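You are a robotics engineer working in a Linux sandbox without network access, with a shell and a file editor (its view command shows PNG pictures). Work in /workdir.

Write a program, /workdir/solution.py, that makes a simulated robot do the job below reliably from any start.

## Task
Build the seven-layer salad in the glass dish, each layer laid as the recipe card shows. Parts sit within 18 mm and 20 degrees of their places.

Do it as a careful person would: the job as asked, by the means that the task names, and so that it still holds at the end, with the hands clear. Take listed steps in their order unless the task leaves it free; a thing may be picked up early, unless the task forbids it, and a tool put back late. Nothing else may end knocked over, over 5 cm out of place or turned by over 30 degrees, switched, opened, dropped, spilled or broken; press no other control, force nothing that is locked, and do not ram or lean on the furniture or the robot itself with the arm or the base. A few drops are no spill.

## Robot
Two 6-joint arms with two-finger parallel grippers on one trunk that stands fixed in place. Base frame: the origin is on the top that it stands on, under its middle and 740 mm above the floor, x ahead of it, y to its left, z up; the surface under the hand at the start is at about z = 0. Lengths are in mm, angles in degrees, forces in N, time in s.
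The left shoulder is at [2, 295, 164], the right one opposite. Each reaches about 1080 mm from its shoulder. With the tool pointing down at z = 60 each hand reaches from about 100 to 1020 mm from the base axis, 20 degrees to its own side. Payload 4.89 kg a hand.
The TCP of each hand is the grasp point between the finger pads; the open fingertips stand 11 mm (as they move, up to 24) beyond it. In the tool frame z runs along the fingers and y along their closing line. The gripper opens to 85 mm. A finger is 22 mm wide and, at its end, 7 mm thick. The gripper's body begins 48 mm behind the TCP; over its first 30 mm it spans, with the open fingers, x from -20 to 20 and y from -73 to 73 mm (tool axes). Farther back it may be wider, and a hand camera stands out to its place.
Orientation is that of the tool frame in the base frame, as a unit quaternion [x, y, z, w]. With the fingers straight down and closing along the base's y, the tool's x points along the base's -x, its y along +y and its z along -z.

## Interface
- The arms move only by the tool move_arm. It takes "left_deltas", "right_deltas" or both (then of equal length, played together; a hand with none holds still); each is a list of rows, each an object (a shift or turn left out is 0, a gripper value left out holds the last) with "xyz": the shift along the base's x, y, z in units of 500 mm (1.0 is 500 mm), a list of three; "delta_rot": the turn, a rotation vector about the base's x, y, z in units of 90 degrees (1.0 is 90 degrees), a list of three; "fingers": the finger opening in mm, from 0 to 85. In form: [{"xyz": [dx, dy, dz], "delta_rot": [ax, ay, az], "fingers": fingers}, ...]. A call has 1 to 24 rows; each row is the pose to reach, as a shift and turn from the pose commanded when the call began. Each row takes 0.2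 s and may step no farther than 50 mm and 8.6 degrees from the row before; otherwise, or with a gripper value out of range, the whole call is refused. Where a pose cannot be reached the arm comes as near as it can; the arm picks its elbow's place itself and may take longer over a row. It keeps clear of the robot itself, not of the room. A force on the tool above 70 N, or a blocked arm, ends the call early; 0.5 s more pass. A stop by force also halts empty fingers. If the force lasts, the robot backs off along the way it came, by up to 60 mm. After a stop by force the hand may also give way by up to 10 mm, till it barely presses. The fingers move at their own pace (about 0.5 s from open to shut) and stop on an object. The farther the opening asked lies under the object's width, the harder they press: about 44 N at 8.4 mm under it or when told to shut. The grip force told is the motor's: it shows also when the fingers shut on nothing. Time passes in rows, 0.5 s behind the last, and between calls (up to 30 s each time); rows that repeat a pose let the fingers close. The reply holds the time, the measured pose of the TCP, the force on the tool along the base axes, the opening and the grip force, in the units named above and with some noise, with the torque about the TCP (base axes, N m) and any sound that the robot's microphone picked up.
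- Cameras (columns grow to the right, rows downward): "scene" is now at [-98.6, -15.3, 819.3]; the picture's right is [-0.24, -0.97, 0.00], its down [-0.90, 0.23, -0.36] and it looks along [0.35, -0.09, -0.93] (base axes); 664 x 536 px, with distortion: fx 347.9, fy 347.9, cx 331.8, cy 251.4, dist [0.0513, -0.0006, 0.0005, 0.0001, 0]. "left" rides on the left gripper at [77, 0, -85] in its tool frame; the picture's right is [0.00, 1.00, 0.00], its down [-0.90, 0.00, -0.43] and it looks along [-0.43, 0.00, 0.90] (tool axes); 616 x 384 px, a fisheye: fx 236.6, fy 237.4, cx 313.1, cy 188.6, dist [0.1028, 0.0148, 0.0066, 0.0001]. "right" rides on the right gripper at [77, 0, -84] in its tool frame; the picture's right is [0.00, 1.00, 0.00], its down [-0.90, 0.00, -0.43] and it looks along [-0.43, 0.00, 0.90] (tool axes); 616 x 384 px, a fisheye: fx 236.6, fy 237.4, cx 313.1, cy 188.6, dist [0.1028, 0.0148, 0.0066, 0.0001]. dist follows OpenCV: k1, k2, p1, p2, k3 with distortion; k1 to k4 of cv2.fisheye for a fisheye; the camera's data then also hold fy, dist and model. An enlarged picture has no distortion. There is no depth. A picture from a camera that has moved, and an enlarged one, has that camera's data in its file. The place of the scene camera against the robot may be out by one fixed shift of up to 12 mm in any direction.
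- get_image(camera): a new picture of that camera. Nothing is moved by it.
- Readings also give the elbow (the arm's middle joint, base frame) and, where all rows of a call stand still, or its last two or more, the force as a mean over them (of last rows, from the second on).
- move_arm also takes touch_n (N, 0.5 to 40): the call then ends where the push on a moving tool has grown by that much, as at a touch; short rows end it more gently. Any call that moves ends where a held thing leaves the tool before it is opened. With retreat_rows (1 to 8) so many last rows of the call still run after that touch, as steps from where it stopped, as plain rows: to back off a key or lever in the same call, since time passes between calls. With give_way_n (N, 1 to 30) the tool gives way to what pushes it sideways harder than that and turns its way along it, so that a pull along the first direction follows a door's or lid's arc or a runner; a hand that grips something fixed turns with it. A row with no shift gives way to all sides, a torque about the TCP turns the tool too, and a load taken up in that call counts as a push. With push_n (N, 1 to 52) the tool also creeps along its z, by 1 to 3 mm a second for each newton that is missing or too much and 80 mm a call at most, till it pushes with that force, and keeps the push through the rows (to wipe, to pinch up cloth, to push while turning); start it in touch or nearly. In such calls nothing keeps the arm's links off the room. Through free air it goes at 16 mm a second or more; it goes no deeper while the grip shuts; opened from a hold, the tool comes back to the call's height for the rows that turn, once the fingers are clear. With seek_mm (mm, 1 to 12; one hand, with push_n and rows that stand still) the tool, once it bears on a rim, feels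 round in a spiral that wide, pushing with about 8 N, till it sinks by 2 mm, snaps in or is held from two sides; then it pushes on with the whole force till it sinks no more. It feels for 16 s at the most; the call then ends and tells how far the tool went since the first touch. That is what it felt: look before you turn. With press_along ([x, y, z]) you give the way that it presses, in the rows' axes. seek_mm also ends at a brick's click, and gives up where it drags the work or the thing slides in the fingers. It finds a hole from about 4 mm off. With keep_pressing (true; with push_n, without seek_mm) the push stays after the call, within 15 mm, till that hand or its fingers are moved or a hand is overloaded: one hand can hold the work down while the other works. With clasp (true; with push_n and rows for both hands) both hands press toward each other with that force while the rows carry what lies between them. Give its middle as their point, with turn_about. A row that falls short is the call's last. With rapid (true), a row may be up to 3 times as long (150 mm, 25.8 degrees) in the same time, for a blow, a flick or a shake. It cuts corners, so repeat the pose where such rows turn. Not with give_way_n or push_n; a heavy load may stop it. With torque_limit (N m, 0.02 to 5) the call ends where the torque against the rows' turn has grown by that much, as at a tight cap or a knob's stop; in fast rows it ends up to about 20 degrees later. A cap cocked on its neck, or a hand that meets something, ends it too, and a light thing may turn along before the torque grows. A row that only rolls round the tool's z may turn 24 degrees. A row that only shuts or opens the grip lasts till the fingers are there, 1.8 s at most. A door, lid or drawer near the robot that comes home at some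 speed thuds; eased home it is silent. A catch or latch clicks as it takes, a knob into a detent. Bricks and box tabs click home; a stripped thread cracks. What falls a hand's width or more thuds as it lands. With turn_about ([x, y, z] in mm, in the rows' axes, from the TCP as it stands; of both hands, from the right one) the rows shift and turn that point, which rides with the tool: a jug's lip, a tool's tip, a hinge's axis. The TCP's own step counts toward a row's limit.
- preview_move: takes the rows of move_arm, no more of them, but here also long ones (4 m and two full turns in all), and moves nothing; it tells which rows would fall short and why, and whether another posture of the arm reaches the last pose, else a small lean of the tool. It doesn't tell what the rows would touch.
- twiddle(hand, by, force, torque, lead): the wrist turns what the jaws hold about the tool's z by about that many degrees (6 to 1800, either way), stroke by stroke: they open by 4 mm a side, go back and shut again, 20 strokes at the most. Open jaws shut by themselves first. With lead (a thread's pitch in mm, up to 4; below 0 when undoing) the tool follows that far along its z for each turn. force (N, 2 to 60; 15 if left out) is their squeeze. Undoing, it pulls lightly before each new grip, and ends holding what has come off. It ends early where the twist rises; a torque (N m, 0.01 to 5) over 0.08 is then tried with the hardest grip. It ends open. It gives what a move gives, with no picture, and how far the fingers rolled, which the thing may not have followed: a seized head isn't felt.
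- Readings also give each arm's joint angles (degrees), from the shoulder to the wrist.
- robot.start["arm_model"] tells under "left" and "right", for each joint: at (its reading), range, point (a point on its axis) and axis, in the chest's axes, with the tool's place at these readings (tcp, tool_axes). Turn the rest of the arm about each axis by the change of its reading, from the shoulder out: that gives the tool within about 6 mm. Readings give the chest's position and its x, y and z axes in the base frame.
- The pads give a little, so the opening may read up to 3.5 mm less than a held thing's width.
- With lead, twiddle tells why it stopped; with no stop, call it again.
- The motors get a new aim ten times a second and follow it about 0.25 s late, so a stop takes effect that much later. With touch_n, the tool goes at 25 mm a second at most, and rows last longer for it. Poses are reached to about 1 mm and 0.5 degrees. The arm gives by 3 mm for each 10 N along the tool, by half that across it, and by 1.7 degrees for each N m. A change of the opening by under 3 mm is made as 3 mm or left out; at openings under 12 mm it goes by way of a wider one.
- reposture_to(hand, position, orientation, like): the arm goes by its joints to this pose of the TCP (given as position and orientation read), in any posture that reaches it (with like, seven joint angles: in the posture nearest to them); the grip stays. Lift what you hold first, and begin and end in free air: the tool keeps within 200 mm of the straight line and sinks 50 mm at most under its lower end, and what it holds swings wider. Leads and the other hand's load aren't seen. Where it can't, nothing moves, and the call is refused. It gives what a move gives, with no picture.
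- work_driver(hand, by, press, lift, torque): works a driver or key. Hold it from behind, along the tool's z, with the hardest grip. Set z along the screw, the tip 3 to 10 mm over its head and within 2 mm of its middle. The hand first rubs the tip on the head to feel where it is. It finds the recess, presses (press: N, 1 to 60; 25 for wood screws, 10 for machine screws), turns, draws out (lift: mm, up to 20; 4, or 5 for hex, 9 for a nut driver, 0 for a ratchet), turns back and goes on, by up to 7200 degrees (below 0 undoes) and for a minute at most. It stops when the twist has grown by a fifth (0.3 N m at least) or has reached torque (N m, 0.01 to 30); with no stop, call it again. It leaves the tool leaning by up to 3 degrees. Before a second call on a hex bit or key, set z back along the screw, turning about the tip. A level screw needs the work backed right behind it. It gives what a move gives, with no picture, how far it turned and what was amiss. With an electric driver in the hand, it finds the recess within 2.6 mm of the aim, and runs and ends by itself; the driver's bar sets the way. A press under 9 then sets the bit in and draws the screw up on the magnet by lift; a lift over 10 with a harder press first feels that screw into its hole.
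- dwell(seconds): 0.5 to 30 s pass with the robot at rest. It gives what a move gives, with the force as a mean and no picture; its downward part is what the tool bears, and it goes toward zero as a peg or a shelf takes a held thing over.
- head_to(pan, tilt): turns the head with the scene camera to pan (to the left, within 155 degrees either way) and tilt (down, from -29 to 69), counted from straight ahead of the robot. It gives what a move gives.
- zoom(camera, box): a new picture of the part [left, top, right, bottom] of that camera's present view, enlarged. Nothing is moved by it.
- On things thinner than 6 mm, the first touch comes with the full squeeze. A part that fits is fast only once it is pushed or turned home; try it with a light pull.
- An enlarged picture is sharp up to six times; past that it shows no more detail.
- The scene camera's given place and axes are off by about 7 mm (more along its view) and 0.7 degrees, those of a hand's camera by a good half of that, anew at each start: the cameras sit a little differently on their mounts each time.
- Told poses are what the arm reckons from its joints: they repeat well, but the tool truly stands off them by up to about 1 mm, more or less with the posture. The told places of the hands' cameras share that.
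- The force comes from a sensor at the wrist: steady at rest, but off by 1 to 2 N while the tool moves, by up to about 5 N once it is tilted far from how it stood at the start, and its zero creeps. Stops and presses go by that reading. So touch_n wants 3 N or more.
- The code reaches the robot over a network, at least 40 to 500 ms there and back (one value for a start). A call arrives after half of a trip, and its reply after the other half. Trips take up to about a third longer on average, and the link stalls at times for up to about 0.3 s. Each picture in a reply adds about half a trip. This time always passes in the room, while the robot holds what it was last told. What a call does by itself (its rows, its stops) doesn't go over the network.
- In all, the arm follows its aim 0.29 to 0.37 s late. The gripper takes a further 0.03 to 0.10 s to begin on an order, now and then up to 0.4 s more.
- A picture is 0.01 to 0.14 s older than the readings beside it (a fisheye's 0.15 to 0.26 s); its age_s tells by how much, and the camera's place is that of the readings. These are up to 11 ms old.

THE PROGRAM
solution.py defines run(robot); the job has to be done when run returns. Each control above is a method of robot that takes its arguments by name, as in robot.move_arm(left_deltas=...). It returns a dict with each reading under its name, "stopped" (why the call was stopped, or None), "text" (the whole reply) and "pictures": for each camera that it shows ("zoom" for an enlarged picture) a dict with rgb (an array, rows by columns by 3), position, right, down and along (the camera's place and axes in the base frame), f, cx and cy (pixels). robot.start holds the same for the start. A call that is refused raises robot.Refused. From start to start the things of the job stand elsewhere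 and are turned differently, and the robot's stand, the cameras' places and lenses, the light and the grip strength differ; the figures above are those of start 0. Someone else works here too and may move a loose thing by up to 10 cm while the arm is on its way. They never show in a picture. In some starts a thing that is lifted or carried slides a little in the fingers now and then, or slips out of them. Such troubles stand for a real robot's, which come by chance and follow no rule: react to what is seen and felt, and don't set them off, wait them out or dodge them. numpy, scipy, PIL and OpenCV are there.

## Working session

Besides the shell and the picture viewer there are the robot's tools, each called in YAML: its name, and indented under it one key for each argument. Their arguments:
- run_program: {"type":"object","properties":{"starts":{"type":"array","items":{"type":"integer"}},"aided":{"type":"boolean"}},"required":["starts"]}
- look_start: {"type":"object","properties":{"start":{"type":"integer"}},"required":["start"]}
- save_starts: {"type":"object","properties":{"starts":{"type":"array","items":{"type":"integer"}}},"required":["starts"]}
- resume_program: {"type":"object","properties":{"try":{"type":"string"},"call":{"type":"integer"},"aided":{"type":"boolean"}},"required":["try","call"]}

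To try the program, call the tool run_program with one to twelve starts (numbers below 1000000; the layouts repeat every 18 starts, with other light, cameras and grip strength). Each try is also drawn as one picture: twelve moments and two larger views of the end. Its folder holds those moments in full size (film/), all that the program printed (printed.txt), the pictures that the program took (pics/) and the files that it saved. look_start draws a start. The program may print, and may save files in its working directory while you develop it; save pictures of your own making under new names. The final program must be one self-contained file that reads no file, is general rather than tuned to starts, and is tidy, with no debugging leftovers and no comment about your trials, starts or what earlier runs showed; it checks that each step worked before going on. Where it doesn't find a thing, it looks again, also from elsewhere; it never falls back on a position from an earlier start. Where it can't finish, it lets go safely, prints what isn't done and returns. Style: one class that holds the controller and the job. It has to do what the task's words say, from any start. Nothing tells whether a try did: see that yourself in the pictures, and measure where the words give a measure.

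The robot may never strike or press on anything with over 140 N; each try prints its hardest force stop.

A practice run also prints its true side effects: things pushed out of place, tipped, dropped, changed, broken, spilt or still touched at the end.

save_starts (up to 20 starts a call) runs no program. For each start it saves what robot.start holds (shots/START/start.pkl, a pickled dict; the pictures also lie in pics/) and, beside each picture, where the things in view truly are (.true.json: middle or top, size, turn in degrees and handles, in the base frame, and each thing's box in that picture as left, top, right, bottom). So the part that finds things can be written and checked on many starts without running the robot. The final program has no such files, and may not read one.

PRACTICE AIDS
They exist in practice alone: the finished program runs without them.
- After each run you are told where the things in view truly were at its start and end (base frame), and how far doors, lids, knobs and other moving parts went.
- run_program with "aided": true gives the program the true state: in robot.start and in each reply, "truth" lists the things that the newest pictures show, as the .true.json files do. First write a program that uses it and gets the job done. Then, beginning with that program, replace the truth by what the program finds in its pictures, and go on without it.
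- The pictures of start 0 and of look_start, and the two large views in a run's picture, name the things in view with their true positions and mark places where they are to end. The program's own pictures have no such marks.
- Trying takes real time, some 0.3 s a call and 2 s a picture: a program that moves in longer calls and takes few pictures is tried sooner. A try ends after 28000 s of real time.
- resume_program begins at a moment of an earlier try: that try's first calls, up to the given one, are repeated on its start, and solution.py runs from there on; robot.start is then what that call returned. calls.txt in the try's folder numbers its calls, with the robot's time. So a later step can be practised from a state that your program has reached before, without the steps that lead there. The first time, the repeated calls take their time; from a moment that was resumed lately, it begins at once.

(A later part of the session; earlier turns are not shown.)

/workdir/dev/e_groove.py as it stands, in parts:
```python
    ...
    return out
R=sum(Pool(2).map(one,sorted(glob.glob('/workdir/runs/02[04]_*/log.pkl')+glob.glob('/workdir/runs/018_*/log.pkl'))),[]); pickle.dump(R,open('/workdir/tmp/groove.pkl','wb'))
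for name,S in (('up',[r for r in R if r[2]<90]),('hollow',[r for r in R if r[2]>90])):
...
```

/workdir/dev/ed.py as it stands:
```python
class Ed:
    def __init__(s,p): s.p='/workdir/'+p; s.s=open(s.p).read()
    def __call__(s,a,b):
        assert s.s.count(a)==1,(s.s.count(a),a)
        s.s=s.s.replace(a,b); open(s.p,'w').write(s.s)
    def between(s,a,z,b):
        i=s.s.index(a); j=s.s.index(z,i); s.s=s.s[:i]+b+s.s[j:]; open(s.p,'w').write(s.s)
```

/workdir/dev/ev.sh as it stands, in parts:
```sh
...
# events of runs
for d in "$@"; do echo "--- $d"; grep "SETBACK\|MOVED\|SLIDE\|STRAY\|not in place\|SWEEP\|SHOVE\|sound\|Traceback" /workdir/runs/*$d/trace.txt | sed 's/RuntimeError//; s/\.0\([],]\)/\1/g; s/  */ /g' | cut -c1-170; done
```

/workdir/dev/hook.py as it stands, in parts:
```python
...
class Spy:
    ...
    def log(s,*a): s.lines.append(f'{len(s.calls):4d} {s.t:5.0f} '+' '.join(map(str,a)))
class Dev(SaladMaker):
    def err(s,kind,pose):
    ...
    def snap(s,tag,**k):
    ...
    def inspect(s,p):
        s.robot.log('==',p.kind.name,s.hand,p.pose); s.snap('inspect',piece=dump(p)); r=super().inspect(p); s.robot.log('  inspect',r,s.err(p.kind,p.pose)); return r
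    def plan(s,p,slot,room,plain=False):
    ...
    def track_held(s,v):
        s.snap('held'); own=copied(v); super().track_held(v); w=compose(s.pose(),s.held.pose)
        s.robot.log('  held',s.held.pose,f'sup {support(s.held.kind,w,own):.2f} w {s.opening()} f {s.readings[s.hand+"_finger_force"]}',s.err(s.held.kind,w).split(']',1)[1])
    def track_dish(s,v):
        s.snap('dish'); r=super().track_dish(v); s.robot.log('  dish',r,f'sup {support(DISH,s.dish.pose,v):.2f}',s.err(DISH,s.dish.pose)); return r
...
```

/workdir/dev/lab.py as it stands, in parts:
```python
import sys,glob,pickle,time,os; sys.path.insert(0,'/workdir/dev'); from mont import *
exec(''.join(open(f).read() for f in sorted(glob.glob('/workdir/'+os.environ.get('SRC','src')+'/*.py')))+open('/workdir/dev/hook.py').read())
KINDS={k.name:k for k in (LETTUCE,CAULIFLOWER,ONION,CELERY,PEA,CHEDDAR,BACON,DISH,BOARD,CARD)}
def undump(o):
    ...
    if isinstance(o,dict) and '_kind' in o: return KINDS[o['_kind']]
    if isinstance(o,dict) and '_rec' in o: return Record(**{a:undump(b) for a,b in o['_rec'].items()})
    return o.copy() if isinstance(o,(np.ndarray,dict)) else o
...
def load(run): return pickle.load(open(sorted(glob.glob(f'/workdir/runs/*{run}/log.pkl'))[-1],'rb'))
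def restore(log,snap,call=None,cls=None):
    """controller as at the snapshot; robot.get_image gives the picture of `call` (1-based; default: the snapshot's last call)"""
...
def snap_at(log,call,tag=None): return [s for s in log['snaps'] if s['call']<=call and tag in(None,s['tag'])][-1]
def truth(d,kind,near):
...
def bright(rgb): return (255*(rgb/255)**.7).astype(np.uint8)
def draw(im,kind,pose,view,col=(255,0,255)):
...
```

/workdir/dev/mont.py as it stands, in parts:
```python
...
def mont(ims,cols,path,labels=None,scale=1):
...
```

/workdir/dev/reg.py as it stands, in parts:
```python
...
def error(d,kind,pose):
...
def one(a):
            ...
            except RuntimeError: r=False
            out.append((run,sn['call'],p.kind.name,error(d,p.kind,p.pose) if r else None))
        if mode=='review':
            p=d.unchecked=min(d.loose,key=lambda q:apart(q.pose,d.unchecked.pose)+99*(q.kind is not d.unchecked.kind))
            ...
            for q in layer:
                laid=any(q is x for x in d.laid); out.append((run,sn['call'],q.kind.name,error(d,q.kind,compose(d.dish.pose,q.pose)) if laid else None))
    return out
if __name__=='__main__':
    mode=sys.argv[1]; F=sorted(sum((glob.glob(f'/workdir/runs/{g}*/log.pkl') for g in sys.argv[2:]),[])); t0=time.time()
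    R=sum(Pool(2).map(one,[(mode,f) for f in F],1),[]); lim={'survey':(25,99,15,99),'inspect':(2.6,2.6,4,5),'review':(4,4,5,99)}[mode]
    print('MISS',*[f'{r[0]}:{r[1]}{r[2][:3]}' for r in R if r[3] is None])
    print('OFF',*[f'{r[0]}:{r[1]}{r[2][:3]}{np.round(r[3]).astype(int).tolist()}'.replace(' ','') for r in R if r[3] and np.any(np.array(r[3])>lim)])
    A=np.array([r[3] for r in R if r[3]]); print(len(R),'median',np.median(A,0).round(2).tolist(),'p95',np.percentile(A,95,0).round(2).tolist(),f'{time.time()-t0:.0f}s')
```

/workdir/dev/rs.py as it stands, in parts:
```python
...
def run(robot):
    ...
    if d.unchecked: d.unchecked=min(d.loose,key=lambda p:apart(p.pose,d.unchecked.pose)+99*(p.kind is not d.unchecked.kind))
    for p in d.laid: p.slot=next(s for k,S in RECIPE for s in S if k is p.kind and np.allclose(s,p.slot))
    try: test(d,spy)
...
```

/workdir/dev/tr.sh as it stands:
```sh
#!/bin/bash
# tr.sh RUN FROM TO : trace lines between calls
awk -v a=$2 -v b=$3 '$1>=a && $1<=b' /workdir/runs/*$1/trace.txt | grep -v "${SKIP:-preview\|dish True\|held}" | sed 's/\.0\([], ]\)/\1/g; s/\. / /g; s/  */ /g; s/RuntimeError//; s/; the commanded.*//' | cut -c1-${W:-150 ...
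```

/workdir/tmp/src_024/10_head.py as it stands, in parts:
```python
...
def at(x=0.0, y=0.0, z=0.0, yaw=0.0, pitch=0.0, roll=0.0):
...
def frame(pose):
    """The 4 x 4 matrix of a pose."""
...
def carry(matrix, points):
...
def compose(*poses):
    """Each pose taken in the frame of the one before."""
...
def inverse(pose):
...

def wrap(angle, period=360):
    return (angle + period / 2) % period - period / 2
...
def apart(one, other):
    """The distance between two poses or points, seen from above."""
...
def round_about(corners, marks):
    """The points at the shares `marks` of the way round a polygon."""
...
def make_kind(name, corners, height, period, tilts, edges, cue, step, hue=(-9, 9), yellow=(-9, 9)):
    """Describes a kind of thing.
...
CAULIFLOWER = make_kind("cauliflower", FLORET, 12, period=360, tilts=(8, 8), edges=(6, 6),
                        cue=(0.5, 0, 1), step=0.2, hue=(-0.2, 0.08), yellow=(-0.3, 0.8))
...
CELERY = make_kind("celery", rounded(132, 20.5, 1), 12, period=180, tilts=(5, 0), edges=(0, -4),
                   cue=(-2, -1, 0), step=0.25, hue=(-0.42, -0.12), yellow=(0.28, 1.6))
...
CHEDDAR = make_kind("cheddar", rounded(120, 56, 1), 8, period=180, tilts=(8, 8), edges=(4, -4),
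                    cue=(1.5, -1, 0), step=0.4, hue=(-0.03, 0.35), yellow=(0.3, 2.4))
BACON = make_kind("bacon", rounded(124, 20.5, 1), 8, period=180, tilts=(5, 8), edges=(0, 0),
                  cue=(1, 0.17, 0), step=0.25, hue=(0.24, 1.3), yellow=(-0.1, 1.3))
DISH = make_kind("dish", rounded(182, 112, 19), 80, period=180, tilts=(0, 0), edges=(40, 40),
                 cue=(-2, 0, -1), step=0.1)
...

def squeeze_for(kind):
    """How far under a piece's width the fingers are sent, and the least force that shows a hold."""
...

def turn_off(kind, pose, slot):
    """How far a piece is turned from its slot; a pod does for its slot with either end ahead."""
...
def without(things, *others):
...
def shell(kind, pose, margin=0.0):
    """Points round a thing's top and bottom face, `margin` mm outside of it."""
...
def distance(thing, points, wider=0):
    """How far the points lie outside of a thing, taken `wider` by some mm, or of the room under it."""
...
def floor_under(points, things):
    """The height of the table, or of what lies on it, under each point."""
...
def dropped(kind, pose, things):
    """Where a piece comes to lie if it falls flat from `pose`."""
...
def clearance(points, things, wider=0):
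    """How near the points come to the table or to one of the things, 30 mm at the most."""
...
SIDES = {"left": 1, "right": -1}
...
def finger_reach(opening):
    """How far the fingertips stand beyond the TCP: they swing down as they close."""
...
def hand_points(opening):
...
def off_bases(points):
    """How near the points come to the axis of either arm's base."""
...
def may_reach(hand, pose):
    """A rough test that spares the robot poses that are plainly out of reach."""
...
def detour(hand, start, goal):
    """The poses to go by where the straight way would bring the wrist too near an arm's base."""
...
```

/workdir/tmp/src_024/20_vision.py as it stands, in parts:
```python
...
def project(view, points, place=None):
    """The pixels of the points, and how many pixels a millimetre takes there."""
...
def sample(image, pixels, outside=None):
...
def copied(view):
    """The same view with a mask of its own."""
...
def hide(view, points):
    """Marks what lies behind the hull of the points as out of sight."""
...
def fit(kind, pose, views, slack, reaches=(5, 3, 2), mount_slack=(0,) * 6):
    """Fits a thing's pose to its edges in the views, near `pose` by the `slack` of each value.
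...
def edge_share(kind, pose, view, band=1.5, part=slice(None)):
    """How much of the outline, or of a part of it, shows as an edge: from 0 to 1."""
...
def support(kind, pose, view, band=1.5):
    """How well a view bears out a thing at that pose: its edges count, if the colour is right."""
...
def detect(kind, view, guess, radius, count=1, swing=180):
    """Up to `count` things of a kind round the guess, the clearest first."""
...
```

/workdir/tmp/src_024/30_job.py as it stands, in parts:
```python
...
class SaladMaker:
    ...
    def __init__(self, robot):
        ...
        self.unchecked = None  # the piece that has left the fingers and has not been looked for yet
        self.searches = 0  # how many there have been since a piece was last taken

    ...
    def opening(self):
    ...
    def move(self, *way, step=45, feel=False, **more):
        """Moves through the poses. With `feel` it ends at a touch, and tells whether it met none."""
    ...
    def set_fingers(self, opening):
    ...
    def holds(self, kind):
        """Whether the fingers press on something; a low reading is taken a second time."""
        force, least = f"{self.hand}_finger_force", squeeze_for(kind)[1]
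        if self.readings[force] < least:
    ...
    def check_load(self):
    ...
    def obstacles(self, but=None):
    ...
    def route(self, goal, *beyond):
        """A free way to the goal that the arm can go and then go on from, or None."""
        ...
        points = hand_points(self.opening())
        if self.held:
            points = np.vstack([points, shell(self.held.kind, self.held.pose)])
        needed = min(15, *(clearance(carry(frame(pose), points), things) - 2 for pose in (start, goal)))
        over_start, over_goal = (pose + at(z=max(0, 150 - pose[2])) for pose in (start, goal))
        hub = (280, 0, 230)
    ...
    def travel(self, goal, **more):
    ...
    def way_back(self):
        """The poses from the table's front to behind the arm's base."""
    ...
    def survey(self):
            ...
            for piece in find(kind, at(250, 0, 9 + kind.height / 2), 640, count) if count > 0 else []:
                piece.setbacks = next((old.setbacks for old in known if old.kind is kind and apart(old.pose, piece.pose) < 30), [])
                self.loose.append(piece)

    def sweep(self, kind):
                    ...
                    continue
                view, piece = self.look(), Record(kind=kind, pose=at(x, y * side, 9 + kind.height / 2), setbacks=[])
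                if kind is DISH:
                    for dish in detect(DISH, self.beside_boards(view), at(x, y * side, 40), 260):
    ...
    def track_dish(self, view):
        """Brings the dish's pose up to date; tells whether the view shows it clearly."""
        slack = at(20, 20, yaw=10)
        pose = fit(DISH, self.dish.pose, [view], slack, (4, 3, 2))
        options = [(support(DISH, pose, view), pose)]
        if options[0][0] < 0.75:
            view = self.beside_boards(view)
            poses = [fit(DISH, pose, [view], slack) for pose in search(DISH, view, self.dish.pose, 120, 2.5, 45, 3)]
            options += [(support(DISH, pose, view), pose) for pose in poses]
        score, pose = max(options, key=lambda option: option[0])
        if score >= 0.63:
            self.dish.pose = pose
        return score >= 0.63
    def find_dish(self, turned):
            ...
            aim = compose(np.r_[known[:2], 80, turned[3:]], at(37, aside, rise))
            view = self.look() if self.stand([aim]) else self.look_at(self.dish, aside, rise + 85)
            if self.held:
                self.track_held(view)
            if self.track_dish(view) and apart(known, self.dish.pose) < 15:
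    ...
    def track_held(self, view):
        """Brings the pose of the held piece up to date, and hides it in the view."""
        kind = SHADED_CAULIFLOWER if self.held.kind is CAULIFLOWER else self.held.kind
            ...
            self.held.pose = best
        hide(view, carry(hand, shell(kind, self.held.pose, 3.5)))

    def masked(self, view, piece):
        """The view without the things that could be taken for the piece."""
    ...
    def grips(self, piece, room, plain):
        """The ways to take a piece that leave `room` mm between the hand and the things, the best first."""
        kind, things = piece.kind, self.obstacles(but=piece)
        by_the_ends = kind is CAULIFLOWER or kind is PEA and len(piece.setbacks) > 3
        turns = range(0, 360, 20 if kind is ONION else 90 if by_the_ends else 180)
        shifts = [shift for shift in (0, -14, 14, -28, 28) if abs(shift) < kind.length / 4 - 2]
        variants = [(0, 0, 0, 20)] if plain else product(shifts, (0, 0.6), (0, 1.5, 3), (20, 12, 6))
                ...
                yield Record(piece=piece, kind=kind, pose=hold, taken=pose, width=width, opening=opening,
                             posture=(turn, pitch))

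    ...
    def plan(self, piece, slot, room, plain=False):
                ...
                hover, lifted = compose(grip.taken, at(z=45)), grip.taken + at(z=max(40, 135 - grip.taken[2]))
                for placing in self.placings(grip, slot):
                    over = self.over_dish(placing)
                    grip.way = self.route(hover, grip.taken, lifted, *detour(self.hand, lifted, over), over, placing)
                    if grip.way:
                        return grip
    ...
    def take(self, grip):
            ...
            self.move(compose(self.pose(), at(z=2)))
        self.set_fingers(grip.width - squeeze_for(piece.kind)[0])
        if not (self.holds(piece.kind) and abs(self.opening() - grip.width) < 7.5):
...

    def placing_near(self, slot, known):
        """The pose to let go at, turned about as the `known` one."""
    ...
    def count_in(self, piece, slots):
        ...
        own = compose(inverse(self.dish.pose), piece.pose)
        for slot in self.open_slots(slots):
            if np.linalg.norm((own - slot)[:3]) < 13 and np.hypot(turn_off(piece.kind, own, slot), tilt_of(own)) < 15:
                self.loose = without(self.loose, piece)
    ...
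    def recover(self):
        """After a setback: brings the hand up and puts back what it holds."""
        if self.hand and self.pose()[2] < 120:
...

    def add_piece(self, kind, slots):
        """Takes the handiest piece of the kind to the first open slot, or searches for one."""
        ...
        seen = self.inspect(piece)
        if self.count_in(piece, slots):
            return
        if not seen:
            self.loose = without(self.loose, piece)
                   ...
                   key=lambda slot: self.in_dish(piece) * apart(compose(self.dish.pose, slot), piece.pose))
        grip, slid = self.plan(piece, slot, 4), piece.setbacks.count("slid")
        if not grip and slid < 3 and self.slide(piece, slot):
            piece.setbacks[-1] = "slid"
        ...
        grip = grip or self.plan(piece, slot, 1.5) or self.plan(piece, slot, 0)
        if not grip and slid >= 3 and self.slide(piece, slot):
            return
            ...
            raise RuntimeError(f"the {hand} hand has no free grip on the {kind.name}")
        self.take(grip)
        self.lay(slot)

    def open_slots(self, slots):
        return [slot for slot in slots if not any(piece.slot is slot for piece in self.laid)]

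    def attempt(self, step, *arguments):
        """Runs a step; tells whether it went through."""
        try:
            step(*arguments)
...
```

```bash
cd /workdir/dev; python3 - <<'E'
from ed import Ed
e=Ed('src/10_head.py')
e('''    before, outline, after = (round_about(corners, (np.arange(96) + share) / 96) for share in (0.25, 0.5, 0.75))
    normals = (after - before)[:, ::-1] * [1, -1] / np.linalg.norm(after - before, axis=1, keepdims=True)
    length, width = np.ptp(corners, axis=0)
''','''    length, width = np.ptp(corners, axis=0)
    stretch = np.array([1, 3 if length > 5 * width else 1])  # the ends of a slender thing count for more
    before, outline, after = (round_about(corners * stretch, (np.arange(96) + share) / 96) / stretch
                              for share in (0.25, 0.5, 0.75))
    normals = (after - before)[:, ::-1] * [1, -1] / np.linalg.norm(after - before, axis=1, keepdims=True)
''')
e('''PEA = make_kind(''','''UPTURNED_CELERY = Record(**{**vars(CELERY), "edges": (6, 6)})
PEA = make_kind(''')
e=Ed('src/20_vision.py')
e('''def search(kind''','''def groove(pose, view):
    """How much darker a celery stick is in its middle than at both edges, as it is with its hollow side up."""
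    face = np.dstack(np.meshgrid(np.arange(-48, 49, 8), np.arange(-10, 10.1, 0.5), [0]))
    shades = sample(view.tones, project(view, carry(frame(pose), face))[0])[..., 2]
    across = np.convolve(np.median(shades - shades.mean(axis=0), axis=1), np.ones(5) / 5, "valid")
    return min(across[:9].max(), across[-9:].max()) - across[9:-9].min()


def search(kind''')
e=Ed('src/30_job.py')
e.between('''    def refine(self''','''        if min(support(kind, free''','''    def refine(self, piece, views, radius=0):
        """Fits a piece to the views, and tells whether they show it.

        It is looked for at its last place and, unless it shows clearly there, up to `radius` away.
        """
        kind, views = piece.kind, [self.masked(view, piece) for view in views]
        guess = piece.pose * [1, 1, 1, 1, 0, 0]
        found = detect(kind, views[-1], guess, 22, swing=180 if kind is CAULIFLOWER else 20)
        score = max([0.38] + [near.score for near in found])
        if radius and score < 0.75:
            found = [far for far in detect(kind, views[-1], guess, radius) if far.score > score + 0.12] or found
        if not found:
            return False

        def merit(pose, band=1.0):
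            return np.mean([support(kind, pose, view, band) for view in views])

        def freed(pose):
            return fit(kind, pose, views, kind.slack * [1, 1, 1, 1, 2, 2], (8, 5, 3, 2, 1.5))

        turns = range(0, 360, 180 if kind is PEA else 20 if kind is CAULIFLOWER else 360)
        free = max((freed(found[0].pose + at(yaw=turn)) for turn in turns), key=lambda pose: merit(pose, 0.7))
        piece.upturned = kind is CELERY and np.mean([groove(free, view) for view in views]) > 0.15
        if piece.upturned:
            kind = UPTURNED_CELERY
            free = freed(free - at(z=6))
''')
e('''self.in_dish(thing) and thing.kind is not kind]''','''self.in_dish(thing) and thing.kind is not piece.kind]''')
e('''        if not (self.refine(piece, views, 25) or self.refine(piece, views, 130)):''','''        if not self.refine(piece, views, 130):''')
e('''self.refine(other, views, 20)
        if not self.refine(piece, views, 25):''','''self.refine(other, views)
        if not self.refine(piece, views):''')
e('''                if self.refine(other, [view], 20):''','''                if self.refine(other, [view], 60):''')
e('''self.refine(piece, [view], 20) or self.find_in_dish''','''self.refine(piece, [view], 80) or self.find_in_dish''')
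E
python3 - <<'E'
import re
s=open('/workdir/dev/reg.py').read()
s=s.replace("out.append((run,sn['call'],p.kind.name,error","out.append((run,sn['call'],'UP!'*int(getattr(p,'upturned',0))+p.kind.name,error").replace("out.append((run,sn['call'],q.kind.name,error","out.append((run,sn['call'],'UP!'*int(getattr(q,'upturned',0))+q.kind.name,error")
s=s.replace("    A=np.array([r[3]","    print('UPTURNED',*[f'{r[0]}:{r[1]}' for r in R if r[2][:3]=='UP!'])\n    A=np.array([r[3]")
s=s.replace("F=sorted(sum((glob.glob(f'/workdir/runs/{g}*/log.pkl') for g in sys.argv[2:]),[]));","F=[f for f in sorted(sum((glob.glob(f'/workdir/runs/{g}*/log.pkl') for g in sys.argv[2:]),[])) if '020_start1034' not in f];")
open('/workdir/dev/reg.py','w').write(s)
E
export OMP_NUM_THREADS=1 OPENBLAS_NUM_THREADS=1; for m in inspect review survey; do python3 reg.py $m 020 024 | cut -c1-900; done
```

```text
MISS 020_1035:300cel 024_1047:376che
OFF 020_1035:337UP![7,0,1,1]
UPTURNED 020_1035:220 020_1035:259 020_1035:269 020_1035:275 020_1035:284 020_1035:290 020_1035:306 020_1035:315 020_1035:321 020_1035:331 020_1035:337 020_1035:346 020_1035:352 024_1048:212 024_1048:242 024_1048:282
348 median [0.8, 0.0, 0.33, 0.0] p95 [1.74, 0.5, 0.92, 1.0] 184s
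MISS 020_1029:319pea 020_1035:213cel 020_1037:194oni 020_1040:384che 020_1043:43let 024_1046:380che 024_1047:369che 024_1047:473bac 024_1048:193UP! 024_1049:70cau 024_1051:450bac 024_1053:43let 024_1061:134cau 024_1061:234cel
OFF 024_1047:439bac[54,1,0,1] 024_1052:247cel[4,0,0,0]
UPTURNED 024_1048:193 024_1048:239 024_1048:275
437 median [0.76, 0.0, 0.26, 0.0] p95 [1.53, 0.5, 0.94, 0.0] 80s
MISS
OFF 024_1061:0let[40,3,0,3] 024_1061:0cau[34,3,1,2] 024_1061:0cau[33,3,1,1] 024_1061:0oni[27,4,0,2] 024_1061:0oni[29,4,0,2] 024_1061:0cel[36,3,1,3] 024_1061:0cel[34,3,1,3] 024_1061:0che[26,2,0,1] 024_1061:0bac[26,3,1,5] 024_1061:0bac[30,9,0,3]
UPTURNED
286 median [3.37, 3.0, 0.51, 1.74] p95 [11.4, 9.0, 1.72, 5.97] 91s
```

```bash
cd /workdir/dev; SKIP="preview" W=150 ./tr.sh 024_start1061 225 275; cat > e_show.py <<'E'
# e_show.py RUN:CALL:KIND:x,y,z,yaw ... draws the pose (left) and the fit from the truth (right)
from lab import *
ims=[];tags=[]
for a in sys.argv[1:]:
    run,call,kn,p=a.split(':'); log=load(run); call=int(call); kind=next(k for n,k in KINDS.items() if n.startswith(kn)); p=at(*eval(p))
    while log['calls'][call-1][0]!='get_image': call-=1
    d=restore(log,snap_at(log,call),call); v=d.look(); t=fit(kind,truth(d,kind,p),[v],at(2,2,0,3)); im=bright(d.robot.rgb)
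    for q in (p,t):
        ims.append(draw(im.copy(),kind,q,v)[:300,108:508]); tags.append(f'{run[-4:]}:{call} {support(kind,q,v):.2f}')
mont(ims,min(len(ims),4),'/workdir/tmp/a.png',tags)
E
python3 e_show.py 024_start1047:442:bacon:271,3,82,90 024_start1061:240:dish:281,94,40,-90
```

```text
 226 339 held [ 0 0 -21.4 -0 0 0 ] sup 0.48 w 18.3 f 22.9 ERR [-0.5 0.4 1.1] yaw 0.1 tilt 0/3
 226 339 dish True sup 0.78 at [281.1 115 40 -89.9 0 0 ] ERR [ 0.1 -0 0 ] yaw 0.1 tilt 0/0
 230 345 held [ 0 0 -21.4 -0 0 0 ] sup 0.37 w 18.3 f 22.4 ERR [-0.5 0.1 0.7] yaw 0.2 tilt 0/3
 232 350 fingers 25.5-> 25.4 0.1 [-0.1, -0.2, 0.2] z 76.0
 237 355 dish True sup 0.74 at [281.3 95.9 40 -89.9 0 0 ] ERR [ 0.3 -19.1 0 ] yaw 0.1 tilt 0/0
 240 357 dish True sup 0.75 at [280.7 93.6 40 -90 0 0 ] ERR [ -0.3 -21.4 0 ] yaw 0 tilt 0/0
 240 357 not in place [-21.6 -17.2 0.5] ERR [0.5 0.2 0 ] yaw 0.5 tilt 0/0
 240 357 STRAY at [263.5 115.2 53 -89.5 0 -0 ] ERR [0.5 0.2 0 ] yaw 0.5 tilt 0/0
 244 369 == celery right [263.5 115.2 53 -89.5 0 -0 ]
 250 375 inspect True at [263 114.6 53 -90.2 0 -0 ] ERR [ 0 -0.4 0 ] yaw -0.2 tilt 0/0
 250 375 not in place [-21 -17.6 -0.2] ERR [ 0 -0.4 0 ] yaw -0.2 tilt 0/0
 251 375 plan4 [263 114.6 74.4 -90.2 0 0 ] hold [ 0 -0 -21.4 -0 0 0 ] open 32 0.1s
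 257 390 fingers 14.0-> 18.7 24.4 [0.4, -0.9, 0.5] z 74.7
 260 393 held [ 0 -0 -21.4 -0 0 0 ] sup 0.74 w 18.7 f 24.3 ERR [-0.3 -0.6 -0 ] yaw 0.1 tilt 0/1
 264 396 held [ 0 -0 -21.4 -0 0 0 ] sup 0.63 w 18.7 f 24.1 ERR [ 0.1 -0.2 -0.1] yaw 0.1 tilt 0/0
 264 396 dish True sup 0.92 at [280.7 114.1 40 -90.5 0 0 ] ERR [-0.3 -0.9 0 ] yaw -0.5 tilt 0/0
 267 398 held [ 0 -0 -21.4 -0 0 0 ] sup 0.72 w 18.7 f 24.2 ERR [-0.6 0.4 -0 ] yaw 0.1 tilt 0/0
 267 398 dish True sup 0.84 at [280.7 114 40 -90.5 0 0 ] ERR [-0.3 -1 0 ] yaw -0.5 tilt 0/0
 271 405 held [ 0 -0 -21.4 -0 0 0 ] sup 0.79 w 18.7 f 23.7 ERR [-0.2 0.2 0.6] yaw 0.1 tilt 0/0
 273 409 fingers 25.5-> 25.7 0.1 [0.5, -1, 0.5] z 75.8
```

View /workdir/tmp/a.png

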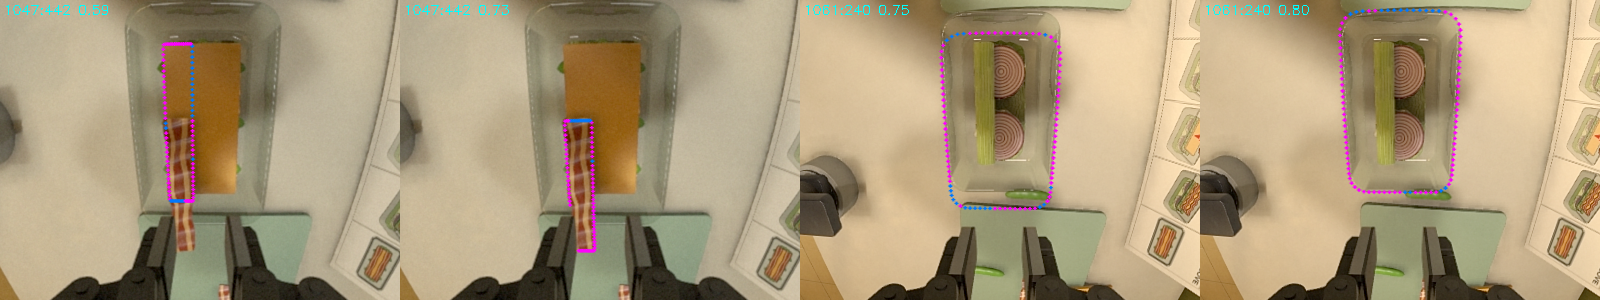

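```bash
cd /workdir/dev; grep -c "MOVED glass" ../runs/*/trace.txt | grep -v ":0"; grep -h "dish True" ../runs/0{18,20,24}*/trace.txt | awk '{print $6}' | sort -n | awk '{a[NR]=$1} END{print NR, a[1],a[int(NR*.02)],a[int(NR*.1)],a[int(NR*.5)]}'; grep -c "dish False" ../runs/0{18,20,24}*/trace.txt | grep -v ":0" | tr '\n' ' ' | sed 's#../runs/##g; s#/trace.txt##g'; echo; python3 - <<'E'
from lab import *
for f in sorted(glob.glob('/workdir/runs/024*/log.pkl')):
    log=pickle.load(open(f,'rb')); S=[s for s in log['snaps'] if s['tag']=='review' and s['state']['unchecked']['_rec']['kind']['_kind']=='bacon']
    sn=S[0]; i=sn['call']+1
    while log['calls'][i-1][0]!='get_image': i+=1
    d=restore(log,sn,i); v=d.look(); b=truth(d,BACON,d.unchecked.pose); c=truth(d,CHEDDAR,d.unchecked.pose)
    def tone(P): return sample(v.tones,project(v,P)[0][None])[0]
    B=tone(carry(frame(b),BACON.face)); P=carry(frame(c),CHEDDAR.face); P=P[distance(Record(kind=BACON,pose=b),P)>5]; C=tone(P)
    print(f[-12:-8],'bacon mean',(B.mean(0)[:2]*100).round(),'med',(np.median(B,0)[:2]*100).round(),'ched',(np.median(C,0)[:2]*100).round())
E
```

```text
779 0.54 0.70 0.78 0.94
018_start1025:10 018_start1033:1 
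1044 bacon mean [ 51. -34.] med [ 46. -35.] ched [ 27. -59.]
1045 bacon mean [ 53. -36.] med [ 48. -36.] ched [ 29. -59.]
1046 bacon mean [ 41. -27.] med [ 38. -30.] ched [ 26. -61.]
1047 bacon mean [ 46. -31.] med [ 41. -30.] ched [  46. -122.]
1048 bacon mean [ 48. -41.] med [ 43. -41.] ched [ 26. -53.]
1049 bacon mean [ 47. -31.] med [ 40. -31.] ched [ 21. -48.]
1050 bacon mean [ 49. -49.] med [ 44. -49.] ched [  39. -127.]
1051 bacon mean [ 56. -38.] med [ 47. -33.] ched [ 22. -50.]
1052 bacon mean [ 54. -48.] med [ 54. -45.] ched [ 26. -52.]
1053 bacon mean [ 47. -35.] med [ 41. -38.] ched [ 27. -56.]
1054 bacon mean [ 63. -59.] med [ 61. -60.] ched [  46. -129.]
1061 bacon mean [ 52. -39.] med [ 47. -37.] ched [ 32. -82.]
```

```bash
cd /workdir/dev; python3 - <<'E'
from ed import Ed
e=Ed('src/10_head.py')
e('''cue=(1, 0.17, 0), step=0.25, hue=(0.24, 1.3)''','''cue=(1, 0.4, 0), step=0.22, hue=(0.24, 1.3)''')
e=Ed('src/30_job.py')
e('''        options = [(support(DISH, pose, view), pose)]
        if options[0][0] < 0.75:
            view = self.beside_boards(view)
            poses = [fit(DISH, pose, [view], slack) for pose in search(DISH, view, self.dish.pose, 120, 2.5, 45, 3)]
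            options += [(support(DISH, pose, view), pose) for pose in poses]
        score, pose = max(options, key=lambda option: option[0])
        if score >= 0.63:
''','''        score = support(DISH, pose, view)
        if score < 0.75:
            for moved in detect(DISH, self.beside_boards(view), self.dish.pose, 120, swing=45):
                if moved.score > score + 0.15:
                    score, pose = moved.score, self.same_way(moved.pose)
        if score >= 0.63:
''')
s=open('/workdir/dev/reg.py').read()
s=s.replace("        if mode=='review':","""        if mode=='dish':
            v=d.look()
            if d.held: d.track_held(v)
            r=d.track_dish(v); out.append((run,sn['call'],'dish',error(d,DISH,d.dish.pose) if r else None))
        if mode=='review':""").replace("'review':(4,4,5,99)","'review':(4,4,5,99),'dish':(2.5,9,2,9)")
open('/workdir/dev/reg.py','w').write(s)
E
export OMP_NUM_THREADS=1 OPENBLAS_NUM_THREADS=1; for m in review dish inspect; do python3 reg.py $m 020 024 | grep -v UPT | cut -c1-900; done; python3 reg.py dish 018_start1025 018_start1033| cut -c1-500
```

```text
MISS 020_1035:213cel 020_1037:194oni 020_1040:384che 020_1043:43let 024_1046:380che 024_1047:369che 024_1047:439bac 024_1048:193UP! 024_1049:70cau 024_1053:43let 024_1061:134cau
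OFF 024_1047:473bac[36,0,0,0] 024_1052:247cel[4,0,0,0]
437 median [0.78, 0.0, 0.26, 0.0] p95 [1.55, 0.5, 0.94, 0.0] 87s
MISS 020_1029:305dis 020_1036:139dis
OFF 020_1029:134dis[3,0,0,0] 020_1029:145dis[3,0,0,0] 020_1029:372dis[3,0,0,0] 020_1036:79dis[3,0,0,0] 020_1036:90dis[3,0,0,0] 020_1036:109dis[3,0,0,0] 020_1036:120dis[3,0,0,0] 020_1037:343dis[3,0,1,0] 020_1043:170dis[3,0,0,0] 020_1043:434dis[3,0,0,0] 020_1043:453dis[3,0,0,0] 024_1046:43dis[3,0,0,0] 024_1047:271dis[5,0,0,0] 024_1047:282dis[6,0,0,0] 024_1047:305dis[4,0,0,0] 024_1047:316dis[4,0,0,0] 024_1047:335dis[4,0,0,0] 024_1047:412dis[3,0,0,0] 024_1054:54dis[4,0,0,0] 024_1054:73dis[4,0,0,0] 024_1054:103dis[4,0,0,0] 024_1054:114dis[3,0,0,0] 024_1054:133dis[4,0,0,0] 024_1054:144dis[4,0,0,0] 024_1054:163dis[4,0,0,0] 024_1054:174dis[4,0,0,0] 024_1061:240dis[21,0,0,0]
580 median [0.74, 0.0, 0.16, 0.0] p95 [2.38, 0.0, 0.66, 0.0] 19s
MISS 020_1035:300cel 024_1047:376che
OFF 020_1035:337UP![7,0,1,1]
348 median [0.79, 0.0, 0.33, 0.0] p95 [1.71, 0.5, 0.92, 1.0] 197s
MISS 018_1025:43dis 018_1025:46dis 018_1025:49dis 018_1025:52dis 018_1025:55dis 018_1025:162dis 018_1025:165dis 018_1025:168dis 018_1025:171dis 018_1025:174dis 018_1033:367dis
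OFF
UPTURNED
37 median [0.66, 0.0, 0.18, 0.0] p95 [1.1, 0.0, 0.32, 0.0] 3s
```

```bash
cd /workdir/dev; python3 - <<'E'
from ed import Ed
e=Ed('src/30_job.py')
e.between('''        slack = at(20, 20, yaw=10)
        pose = fit(DISH, self.dish.pose, [view], slack, (4, 3, 2))''','''        if score >= 0.63:''','''        pose, nudged = self.dish.pose, fit(DISH, self.dish.pose, [view], at(20, 20, yaw=10), (4, 3, 2))
        score = support(DISH, pose, view, 2.5)
        if support(DISH, nudged, view) > score + 0.06:
            score, pose = support(DISH, nudged, view), nudged
        if score < 0.75:
            for moved in detect(DISH, self.beside_boards(view), pose, 120, swing=45):
                if moved.score > score + 0.15:
                    score, pose = moved.score, self.same_way(moved.pose)
''')
s=open('/workdir/dev/reg.py').read()
s=s.replace("            v=d.look()\n","            v=d.look(); d.dish.pose=log.setdefault('chain',d.dish.pose)\n").replace("r=d.track_dish(v);","r=d.track_dish(v); log['chain']=d.dish.pose;")
open('/workdir/dev/reg.py','w').write(s)
E
export OMP_NUM_THREADS=1 OPENBLAS_NUM_THREADS=1; python3 reg.py dish 018 020 024 | grep -v UPT | cut -c1-1200
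cat > e_first.py <<'E'
# merit of the expected pose in the first look after the lift, and of the best far shift
from lab import *
from multiprocessing import Pool
def one(f):
    log=pickle.load(open(f,'rb')); out=[]; last=None
    for sn in log['snaps']:
        if sn['tag']!='held': continue
        d=restore(log,sn); k=d.held.kind; key=tuple(d.held.taken)
        if key==last or k.length<100: continue
        last=key; view=d.look(); hand=frame(d.pose()); own=copied(view); own.place=np.linalg.inv(hand)@view.place; known=d.held.pose
        ends=np.abs(k.normals[:,0])>.7
        m=lambda p,b=1.5:(edge_share(k,p,own,b)+edge_share(k,p,own,b,ends))/2
        near=max(m(known,2.5),*(m(fit(k,known+at(x=s),[own],at(8,1),(7,4,2.5))) for s in (0,-8,8)))
        far=max((m(p),p[0]-known[0]) for p in (fit(k,known+at(x=s),[own],at(8,1),(7,4,2.5)) for s in range(-60,61,10) if abs(s)>25))
        t=truth(d,k,d.pose()); e=carry(np.linalg.inv(hand),t[:3])-known[:3]
        out.append((f.split('/')[-2][-4:],sn['call'],k.name[:3],round(near,2),round(far[0],2),round(far[1]),e.round().astype(int).tolist()))
    return out
R=sum(Pool(2).map(one,sorted(glob.glob('/workdir/runs/02[04]_*/log.pkl')+glob.glob('/workdir/runs/018_*/log.pkl'))),[])
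for k in ('let','cel','che','bac'):
    S=[r for r in R if r[2]==k]; print(k,len(S),np.percentile([r[3] for r in S],[0,5,25,50]).round(2).tolist(),[r for r in S if r[3]<.4 or r[4]>r[3]+.05 or abs(r[6][0])>15])
E
python3 e_first.py | sed "s/'//g; s/, /,/g"
```

```text
MISS 018_1025:43dis 018_1025:46dis 018_1025:49dis 018_1025:52dis 018_1025:55dis 018_1025:162dis 018_1025:165dis 018_1025:168dis 018_1025:171dis 018_1025:174dis 018_1033:367dis
OFF 020_1036:79dis[3,0,0,0] 020_1036:90dis[3,0,0,0] 020_1036:109dis[3,0,0,0] 020_1036:120dis[3,0,0,0] 024_1047:305dis[4,0,0,0] 024_1047:316dis[4,0,0,0] 024_1047:335dis[4,0,0,0] 024_1047:346dis[4,0,0,0] 024_1047:372dis[4,0,0,0] 024_1054:103dis[4,0,0,0] 024_1054:114dis[4,0,0,0] 024_1054:133dis[4,0,0,0] 024_1054:144dis[4,0,0,0] 024_1054:163dis[4,0,0,0] 024_1054:174dis[4,0,0,0] 024_1054:193dis[4,0,0,0] 024_1054:204dis[4,0,0,0]
774 median [0.64, 0.0, 0.26, 0.0] p95 [1.64, 0.0, 0.76, 0.0] 29s
let 34 [0.47,0.65,0.77,0.81] []
cel 62 [0.44,0.56,0.63,0.68] []
che 32 [0.4,0.56,0.72,0.74] [(1039,376,che,0.4,0.5,-48,[1,0,1])]
bac 55 [0.25,0.62,0.74,0.8] [(1047,427,bac,0.25,0.61,58,[56,0,0])]
```

```bash
cd /workdir/dev; python3 - <<'E'
from ed import Ed
e=Ed('src/10_head.py')
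e.between('def squeeze_for','def turn_off','')
e('''def wrap(angle''','''def upright(pose):
    return pose * (1, 1, 1, 1, 0, 0)


def wrap(angle''')
e=Ed('src/30_job.py')
e('''        self.searches = 0  #''','''        self.stiffness = 5.0  # the grip's force for each mm that the fingers are kept from closing
        self.searches = 0  #''')
e('''f"{self.hand}_finger_force", squeeze_for(kind)[1]''','''f"{self.hand}_finger_force", 0.8 if kind is CHEDDAR else 2''')
e('''        guess = piece.pose * [1, 1, 1, 1, 0, 0]
        found = detect(kind, views[-1], guess, 22''','''        found = detect(kind, views[-1], upright(piece.pose), 22''')
e('''            found = [far for far in detect(kind, views[-1], guess, radius) if far.score > score + 0.12] or found''','''            farther = detect(kind, views[-1], upright(piece.pose), radius)
            found = [far for far in farther if far.score > score + 0.12] or found''')
e('''        """Brings the pose of the held piece up to date, and hides it in the view."""''','''        """Brings the pose of the held piece up to date and hides it in the view; tells how well it shows."""''')
e('''        hide(view, carry(hand, shell(kind, self.held.pose, 3.5)))
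''','''        hide(view, carry(hand, shell(kind, self.held.pose, 3.5)))
        return max(merit(best), merit(known, 2.5))
''')
e('''        """The ways to take a piece that leave `room` mm between the hand and the things, the best first."""
''','''        """The ways to take a piece that leave `room` mm between the hand and the things, the best first.

        Not every grip goes directly to the dish: a piece swings in fingers that lean steeply.
        """
''')
e('''                             posture=(turn, pitch))''','''                             posture=(turn, pitch), direct=abs(pitch) < 30 and not piece.upturned)''')
e.between('''                for placing in self.placings(grip, slot):
                    over''','''                    if grip.way:''','''                for placing in self.placings(grip, slot) if grip.direct else [self.way_back()[0]]:
                    over = self.over_dish(placing)
                    grip.way = self.route(hover, grip.taken, lifted, *detour(self.hand, lifted, over), over, placing)
''')
e.between('''        self.set_fingers(grip.width - squeeze_for''','''    def placing_near''','''        self.close_on(grip)
        self.held, self.searches = grip, 0
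        self.loose = without(self.loose, piece)
        self.move(self.pose() + at(z=15), step=8)
        self.move(grip.taken + at(z=max(40, 135 - grip.taken[2])), step=30)
        if self.track_held(self.look()) < 0.36 and grip.direct and grip.kind.length > 100 and len(piece.setbacks) < 3:
            raise RuntimeError(f"the {grip.kind.name} is not held as planned")

    def close_on(self, grip):
        """Closes the fingers on a piece; cheddar and bacon break in a firm grip."""
        gentle = min(4.0, 0.8 + 9 / self.stiffness)
        aim = grip.width - (5.7 if grip.kind is CHEDDAR else gentle if grip.kind is BACON else 6.5)
        self.set_fingers(aim)
        if not (self.holds(grip.kind) and abs(self.opening() - grip.width) < 7.5):
            self.set_fingers(grip.opening)
            raise RuntimeError(f"the fingers missed the {grip.kind.name}")
        if self.opening() > aim + 4:
            self.stiffness = self.readings[f"{self.hand}_finger_force"] / (self.opening() - aim)

    def turn_over(self):
        """Passes the held piece to the other hand, which takes it from its underside."""
        grip, giver, side = self.held, self.hand, SIDES[self.hand]
        taker, = set(SIDES) - {giver}
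        given = compose(grip.pose, at(yaw=grip.posture[0]))
        taken = at(given[0] - np.copysign(34, given[0]), 0, 9 - grip.kind.height / 2 - finger_reach(grip.width - 3))
        meeting = at(400, -250 * side, 280, 30 * side, 0, -90 * side)
        poses = {giver: compose(meeting, inverse(given)), taker: compose(meeting + at(roll=180), inverse(taken))}
        backed = {hand: compose(pose, at(z=80)) for hand, pose in poses.items()}
        waiting = {giver: at(400, 150 * side, 280), taker: upright(backed[taker])}
        self.travel(waiting[giver])
        self.hand, self.held, keeper, grip.opening = taker, None, giver, grip.width + 20
        try:
            self.move(*self.way_back()[1::-1], waiting[taker], backed[taker], fingers=grip.opening)
            self.hand = giver
            self.move(upright(backed[giver]), backed[giver], poses[giver])
            self.hand = taker
            self.move(compose(poses[taker], at(z=15)), step=20)
            self.move(poses[taker], step=2.5, feel=True)
            self.close_on(grip)
            self.hand, keeper, grip.pose, grip.piece.upturned = giver, taker, taken, False
            self.set_fingers(grip.opening)
        finally:
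            for self.hand in (giver, taker) if keeper == taker else (taker, giver):
                self.move(backed[self.hand], step=20)
            for self.hand in (giver, taker):
                self.move(upright(backed[self.hand]), waiting[self.hand])
            self.hand, = set(SIDES) - {keeper}
            self.park()
            self.hand, self.held = keeper, grip
        self.check_load()

    def spare_place(self):
        """The hand's pose that puts the held piece down flat in the open, where it is easy to take again."""
        kind, things, side = self.held.kind, self.obstacles(), SIDES[self.hand]
        spots = [at(x, y * side, 0, yaw) for x, y, yaw
                 in product(range(120, 451, 30), range(-200, 401, 30), (0, -90 * side, 90 * side, 180))]
        for spot in sorted(spots, key=lambda spot: apart(spot, (350, 300 * side)) + abs(spot[3])):
            place = dropped(kind, spot, things)
            pose = compose(place, inverse(self.held.pose))
            around = np.vstack([shell(kind, place, margin) for margin in (-5, 10, 25)]) + (0, 0, 2)
            if (place[2] < 14 + kind.height / 2 and np.ptp(floor_under(shell(kind, place), things)) < 1
                    and off_bases(place) > 280 and clearance(around, things) > 1 and may_reach(self.hand, pose)
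                    and clearance(carry(frame(pose), hand_points(self.opening() + 10)), things) > 1
                    and self.route(pose + at(z=150), pose)):
                return pose
        raise RuntimeError(f"there is no room to put the {kind.name} down")

    def put_down(self, pose):
        self.move(self.pose() + at(z=max(0, 180 - self.pose()[2])), step=20)
        self.travel(pose + at(z=150))
        self.move(pose + at(z=50), step=20)
        self.move(pose + at(z=1), step=4, feel=True)
        self.let_go()

''')
e.between('''        if self.held:
            self.move(self.pose() + at(z=max(0, 180''','''    def add_piece''','''        if self.held:
            self.put_down(self.spare_place())

''')
e('''brings the hand up and puts back what it holds.''','''brings the hand up and puts down what it holds.''')
e('''        self.take(grip)
        self.lay(slot)
''','''        self.take(grip)
        if grip.direct:
            self.lay(slot)
            return
        if piece.upturned:
            self.turn_over()
        self.put_down(self.spare_place())
        piece.setbacks[-1] = "shifted"
''')
e.s=e.s.replace('"slid"','"shifted"'); e('grip, slid =','grip, shifts ='); e('slid < 3','shifts < 3'); e('slid >= 3','shifts >= 3')
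e('''        for slot in self.open_slots(slots):
            if np.linalg.norm((own''','''        for slot in [] if piece.upturned else self.open_slots(slots):
            if np.linalg.norm((own''')
e('''        if self.count_in(piece, slots):
            return
        if not seen:''','''        if self.count_in(piece, slots):
            return
        if not seen:''')
e('''                piece.setbacks = next((old.setbacks for old in known if old.kind is kind and apart(old.pose, piece.pose) < 30), [])
''','''                same = [old for old in known if old.kind is kind and apart(old.pose, piece.pose) < 30]
                piece.setbacks, piece.upturned = same[0].setbacks if same else [], False
''')
e('''                view, piece = self.look(), Record(kind=kind, pose=at(x, y * side, 9 + kind.height / 2), setbacks=[])
''','''                view = self.look()
                piece = Record(kind=kind, pose=at(x, y * side, 9 + kind.height / 2), setbacks=[], upturned=False)
''')
s=open('/workdir/dev/hook.py').read()
s=s.replace("own=copied(v); super().track_held(v);","own=copied(v); r=super().track_held(v);").replace("""s.err(s.held.kind,w).split(']',1)[1])
""","""s.err(s.held.kind,w).split(']',1)[1],f'm {r:.2f}'); return r
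    def turn_over(s): s.robot.log('  TURN OVER'); s.snap('turn'); super().turn_over()
    def put_down(s,p): s.robot.log('  PUT DOWN',p); super().put_down(p)
""")
s=s.replace("s.robot.log('  inspect',r,","s.robot.log('  inspect',r,'UPTURNED'*int(p.upturned),")
open('/workdir/dev/hook.py','w').write(s)
s=open('/workdir/dev/rs.py').read()
s=s.replace("    for p in d.laid: p.slot","    for p in d.laid+d.loose: p.upturned=getattr(p,'upturned',False)\n    for p in d.laid: p.slot")
open('/workdir/dev/rs.py','w').write(s)
s=open('/workdir/dev/lab.py').read()
s=s.replace("return Record(**{a:undump(b) for a,b in o['_rec'].items()})","return Record(**{'upturned':False,**{a:undump(b) for a,b in o['_rec'].items()}})")
open('/workdir/dev/lab.py','w').write(s)
E
sed -i 's/SHOVE\\|/SHOVE\\|TURN\\|PUT\\|/' ev.sh; grep -n "\* *[\[(]1, 1, 1, 1, 0, 0" ../src/*.py; cat > ../tmp/s.py <<'E'
def test(d,robot):
    global RECIPE
    RECIPE=RECIPE[:4]
    Dev.clear_table=lambda s:None; d.build()
E
python3 rs.py 024_start1048 212 ../tmp/s.py
```

```text
../src/10_head.py:50:    return pose * (1, 1, 1, 1, 0, 0)
1414 solution.py
resume at call 212 inspect
```

resume_program:
  try: "024_start1048"
  call: 212
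  aided: true

```text
start 1048: the program ran to its end; ended at 533 s after 111 calls; force stops 0; side effects: none; picture: runs/025_start1048/film.png
truly, at the start (base frame, mm): glass dish middle [174.0, -84.0, 40.0], turned 1.0 degrees; iceberg slab middle [355.0, 306.0, 21.0], turned 147.0 degrees; cauliflower slice middle [313.0, 80.0, 18.0], turned 156.0 degrees; cauliflower slice middle [198.0, 82.0, 18.0], turned -52.0 degrees; onion slice middle [373.0, -252.0, 17.0], turned -122.0 degrees; onion slice middle [247.0, -214.0, 13.0], turned -18.0 degrees; celery stick middle [253.0, 235.0, 18.0], turned -81.0 degrees; celery stick middle [200.0, 220.0, 18.0], turned -79.0 degrees; pea pod middle [191.0, -349.0, 18.0], turned -97.0 degrees; pea pod middle [218.0, -429.0, 18.0], turned 20.0 degrees; pea pod middle [238.0, -504.0, 18.0], turned 63.0 degrees; cheddar slice middle [352.0, -377.0, 16.0], turned -118.0 degrees; bacon rasher middle [269.0, -410.0, 16.0], turned -90.0 degrees; bacon rasher middle [76.0, 209.0, 4.0], turned 110.0 degrees; recipe card middle [537.0, -70.0, 133.0], turned -86.0 degrees; prep board middle [252.0, 187.0, 6.0], turned -80.0 degrees
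truly, at the end (base frame, mm): glass dish middle [174.0, -84.0, 40.0], turned 1.0 degrees; iceberg slab middle [174.0, -84.0, 16.0], turned -179.0 degrees; cauliflower slice middle [139.0, -85.0, 32.0], turned -1.0 degrees; cauliflower slice middle [210.0, -83.0, 32.0], turned 0.0 degrees; onion slice middle [209.0, -83.0, 42.0], turned -121.0 degrees; onion slice middle [138.0, -85.0, 42.0], turned 23.0 degrees; celery stick middle [174.0, -66.0, 53.0], turned -179.0 degrees; celery stick middle [176.0, -102.0, 53.0], turned 1.0 degrees; pea pod middle [191.0, -349.0, 18.0], turned -97.0 degrees; pea pod middle [218.0, -429.0, 18.0], turned 20.0 degrees; pea pod middle [238.0, -504.0, 18.0], turned 62.0 degrees; cheddar slice middle [352.0, -377.0, 16.0], turned -118.0 degrees; bacon rasher middle [269.0, -410.0, 16.0], turned -90.0 degrees; bacon rasher middle [76.0, 209.0, 4.0], turned 110.0 degrees
Setback: the celery slipped out.
```

```bash
cd /workdir/dev; SKIP="dish True" W=190 ./tr.sh 025_start1048 0 90
```

```text
 0 0 == celery right [211.7 -69.5 84.8 3.1 -6.3 0 ]
 6 341 inspect True UPTURNED at [212.1 -67.8 70.7 3.4 -15.9 0 ] ERR [ 1.1 1.2 -1.3] yaw 0.4 tilt 16/163
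 6 341 not in place [38.1 15 2.1] ERR [ 1.1 1.2 -1.3] yaw 0.4 tilt 16/163
 7 341 plan4 [ 206.2 -68.1 91.3 -176.6 15.9 -0 ] hold [ -0 -0 -21.4 -180 0 -0 ] open 41 0.0s
 12 352 fingers 14.0-> 20 14.3 [1.4, -0.3, 1.1] z 91.2
 15 355 held [ -0 -0 -21.4 -180 0 -0 ] sup 0.38 w 20 f 14.5 ERR [ 0.8 0.8 -1.3] yaw 0.3 tilt 16/163 m 0.65
 15 355 TURN OVER
 20 377 MOVED celery stick [200, 220, 18] -79 0 -> [400, 248, 281] 151 91 tcp [ 400 -150 279.1] -> [389.2 231.4 280.4]
 25 385 fingers 14.0-> 17.2 7 [-0.9, 0, -1.7] z 279.8
 26 386 fingers 40.5-> 41.2 0.1 [-2.4, 1.4, -1.5] z 280.0
 27 391 MOVED celery stick [400, 247, 280] 151 91 -> [439, 318, 280] 151 91 tcp [381.9 284.6 279.8] -> [420.8 355.4 280.4]
 29 399 MOVED celery stick [439, 318, 280] 151 91 -> [451, 338, 256] 150 1 tcp [420.9 355.5 280.4] -> [421.3 354.9 280.5]
 34 406 PUT DOWN [386 370 27.4 0 0 0 ]
 37 412 SLIDE celery stick [ 34.7 0.2 -24.4] -> [ 37.3 -0 -87.5] tilt 0 w 13.6 tcp [386.1 370.2 93.6]
 38 412 move: stopped in row 5 (left hand): the held thing left the tool
 39 414 SETBACK ('the celery slipped out')
 44 427 == celery right [200.1 218.9 18 -79.1 0 -0 ]
 50 434 inspect True at [200 221 18 -79.1 0 -0 ] ERR [0 1 0.] yaw -0.1 tilt 0/0
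 51 434 plan4 [200 221 39.4 100.9 0 0 ] hold [ 0 0 -21.4 -180 0 0 ] open 41 0.1s
 56 444 fingers 14.0-> 19.2 11.6 [-0.2, -1.5, 3] z 39.8
 59 447 held [ 0 0 -21.4 -180 0 0 ] sup 0.62 w 19.2 f 12.3 ERR [-0.8 1.4 0.6] yaw -0.1 tilt 0/0 m 0.71
 63 452 held [ 0 0 -21.4 -180 0 0 ] sup 0.50 w 19.2 f 11.6 ERR [-1.3 -0 0.7] yaw 0.3 tilt 0/0 m 0.61
 67 459 held [ 0 0 -21.4 -180 0 0 ] sup 0.50 w 19.2 f 12.1 ERR [-0.4 0.1 1.2] yaw 0.3 tilt 0/0 m 0.59
 69 463 fingers 25.5-> 25.2 0 [-0.1, -0.6, 0.2] z 75.4
 74 469 laid [ 1.2 -17.6 -0.1] ERR [-0.2 0.9 0 ] yaw 0.2 tilt 0/0
 78 483 == celery left [420 370.2 6 -0 0 0 ]
 84 489 inspect True at [423 370.3 6 0.2 0 -0 ] ERR [-0 0.3 -0 ] yaw 0.2 tilt 0/0
 85 489 plan4 [423 370.3 27.4 0.2 0 0 ] hold [ -0 0 -21.4 -0 0 0 ] open 40 0.1s
 90 499 fingers 14.0-> 19.2 14 [0, -0.8, 0.3] z 27.4
```

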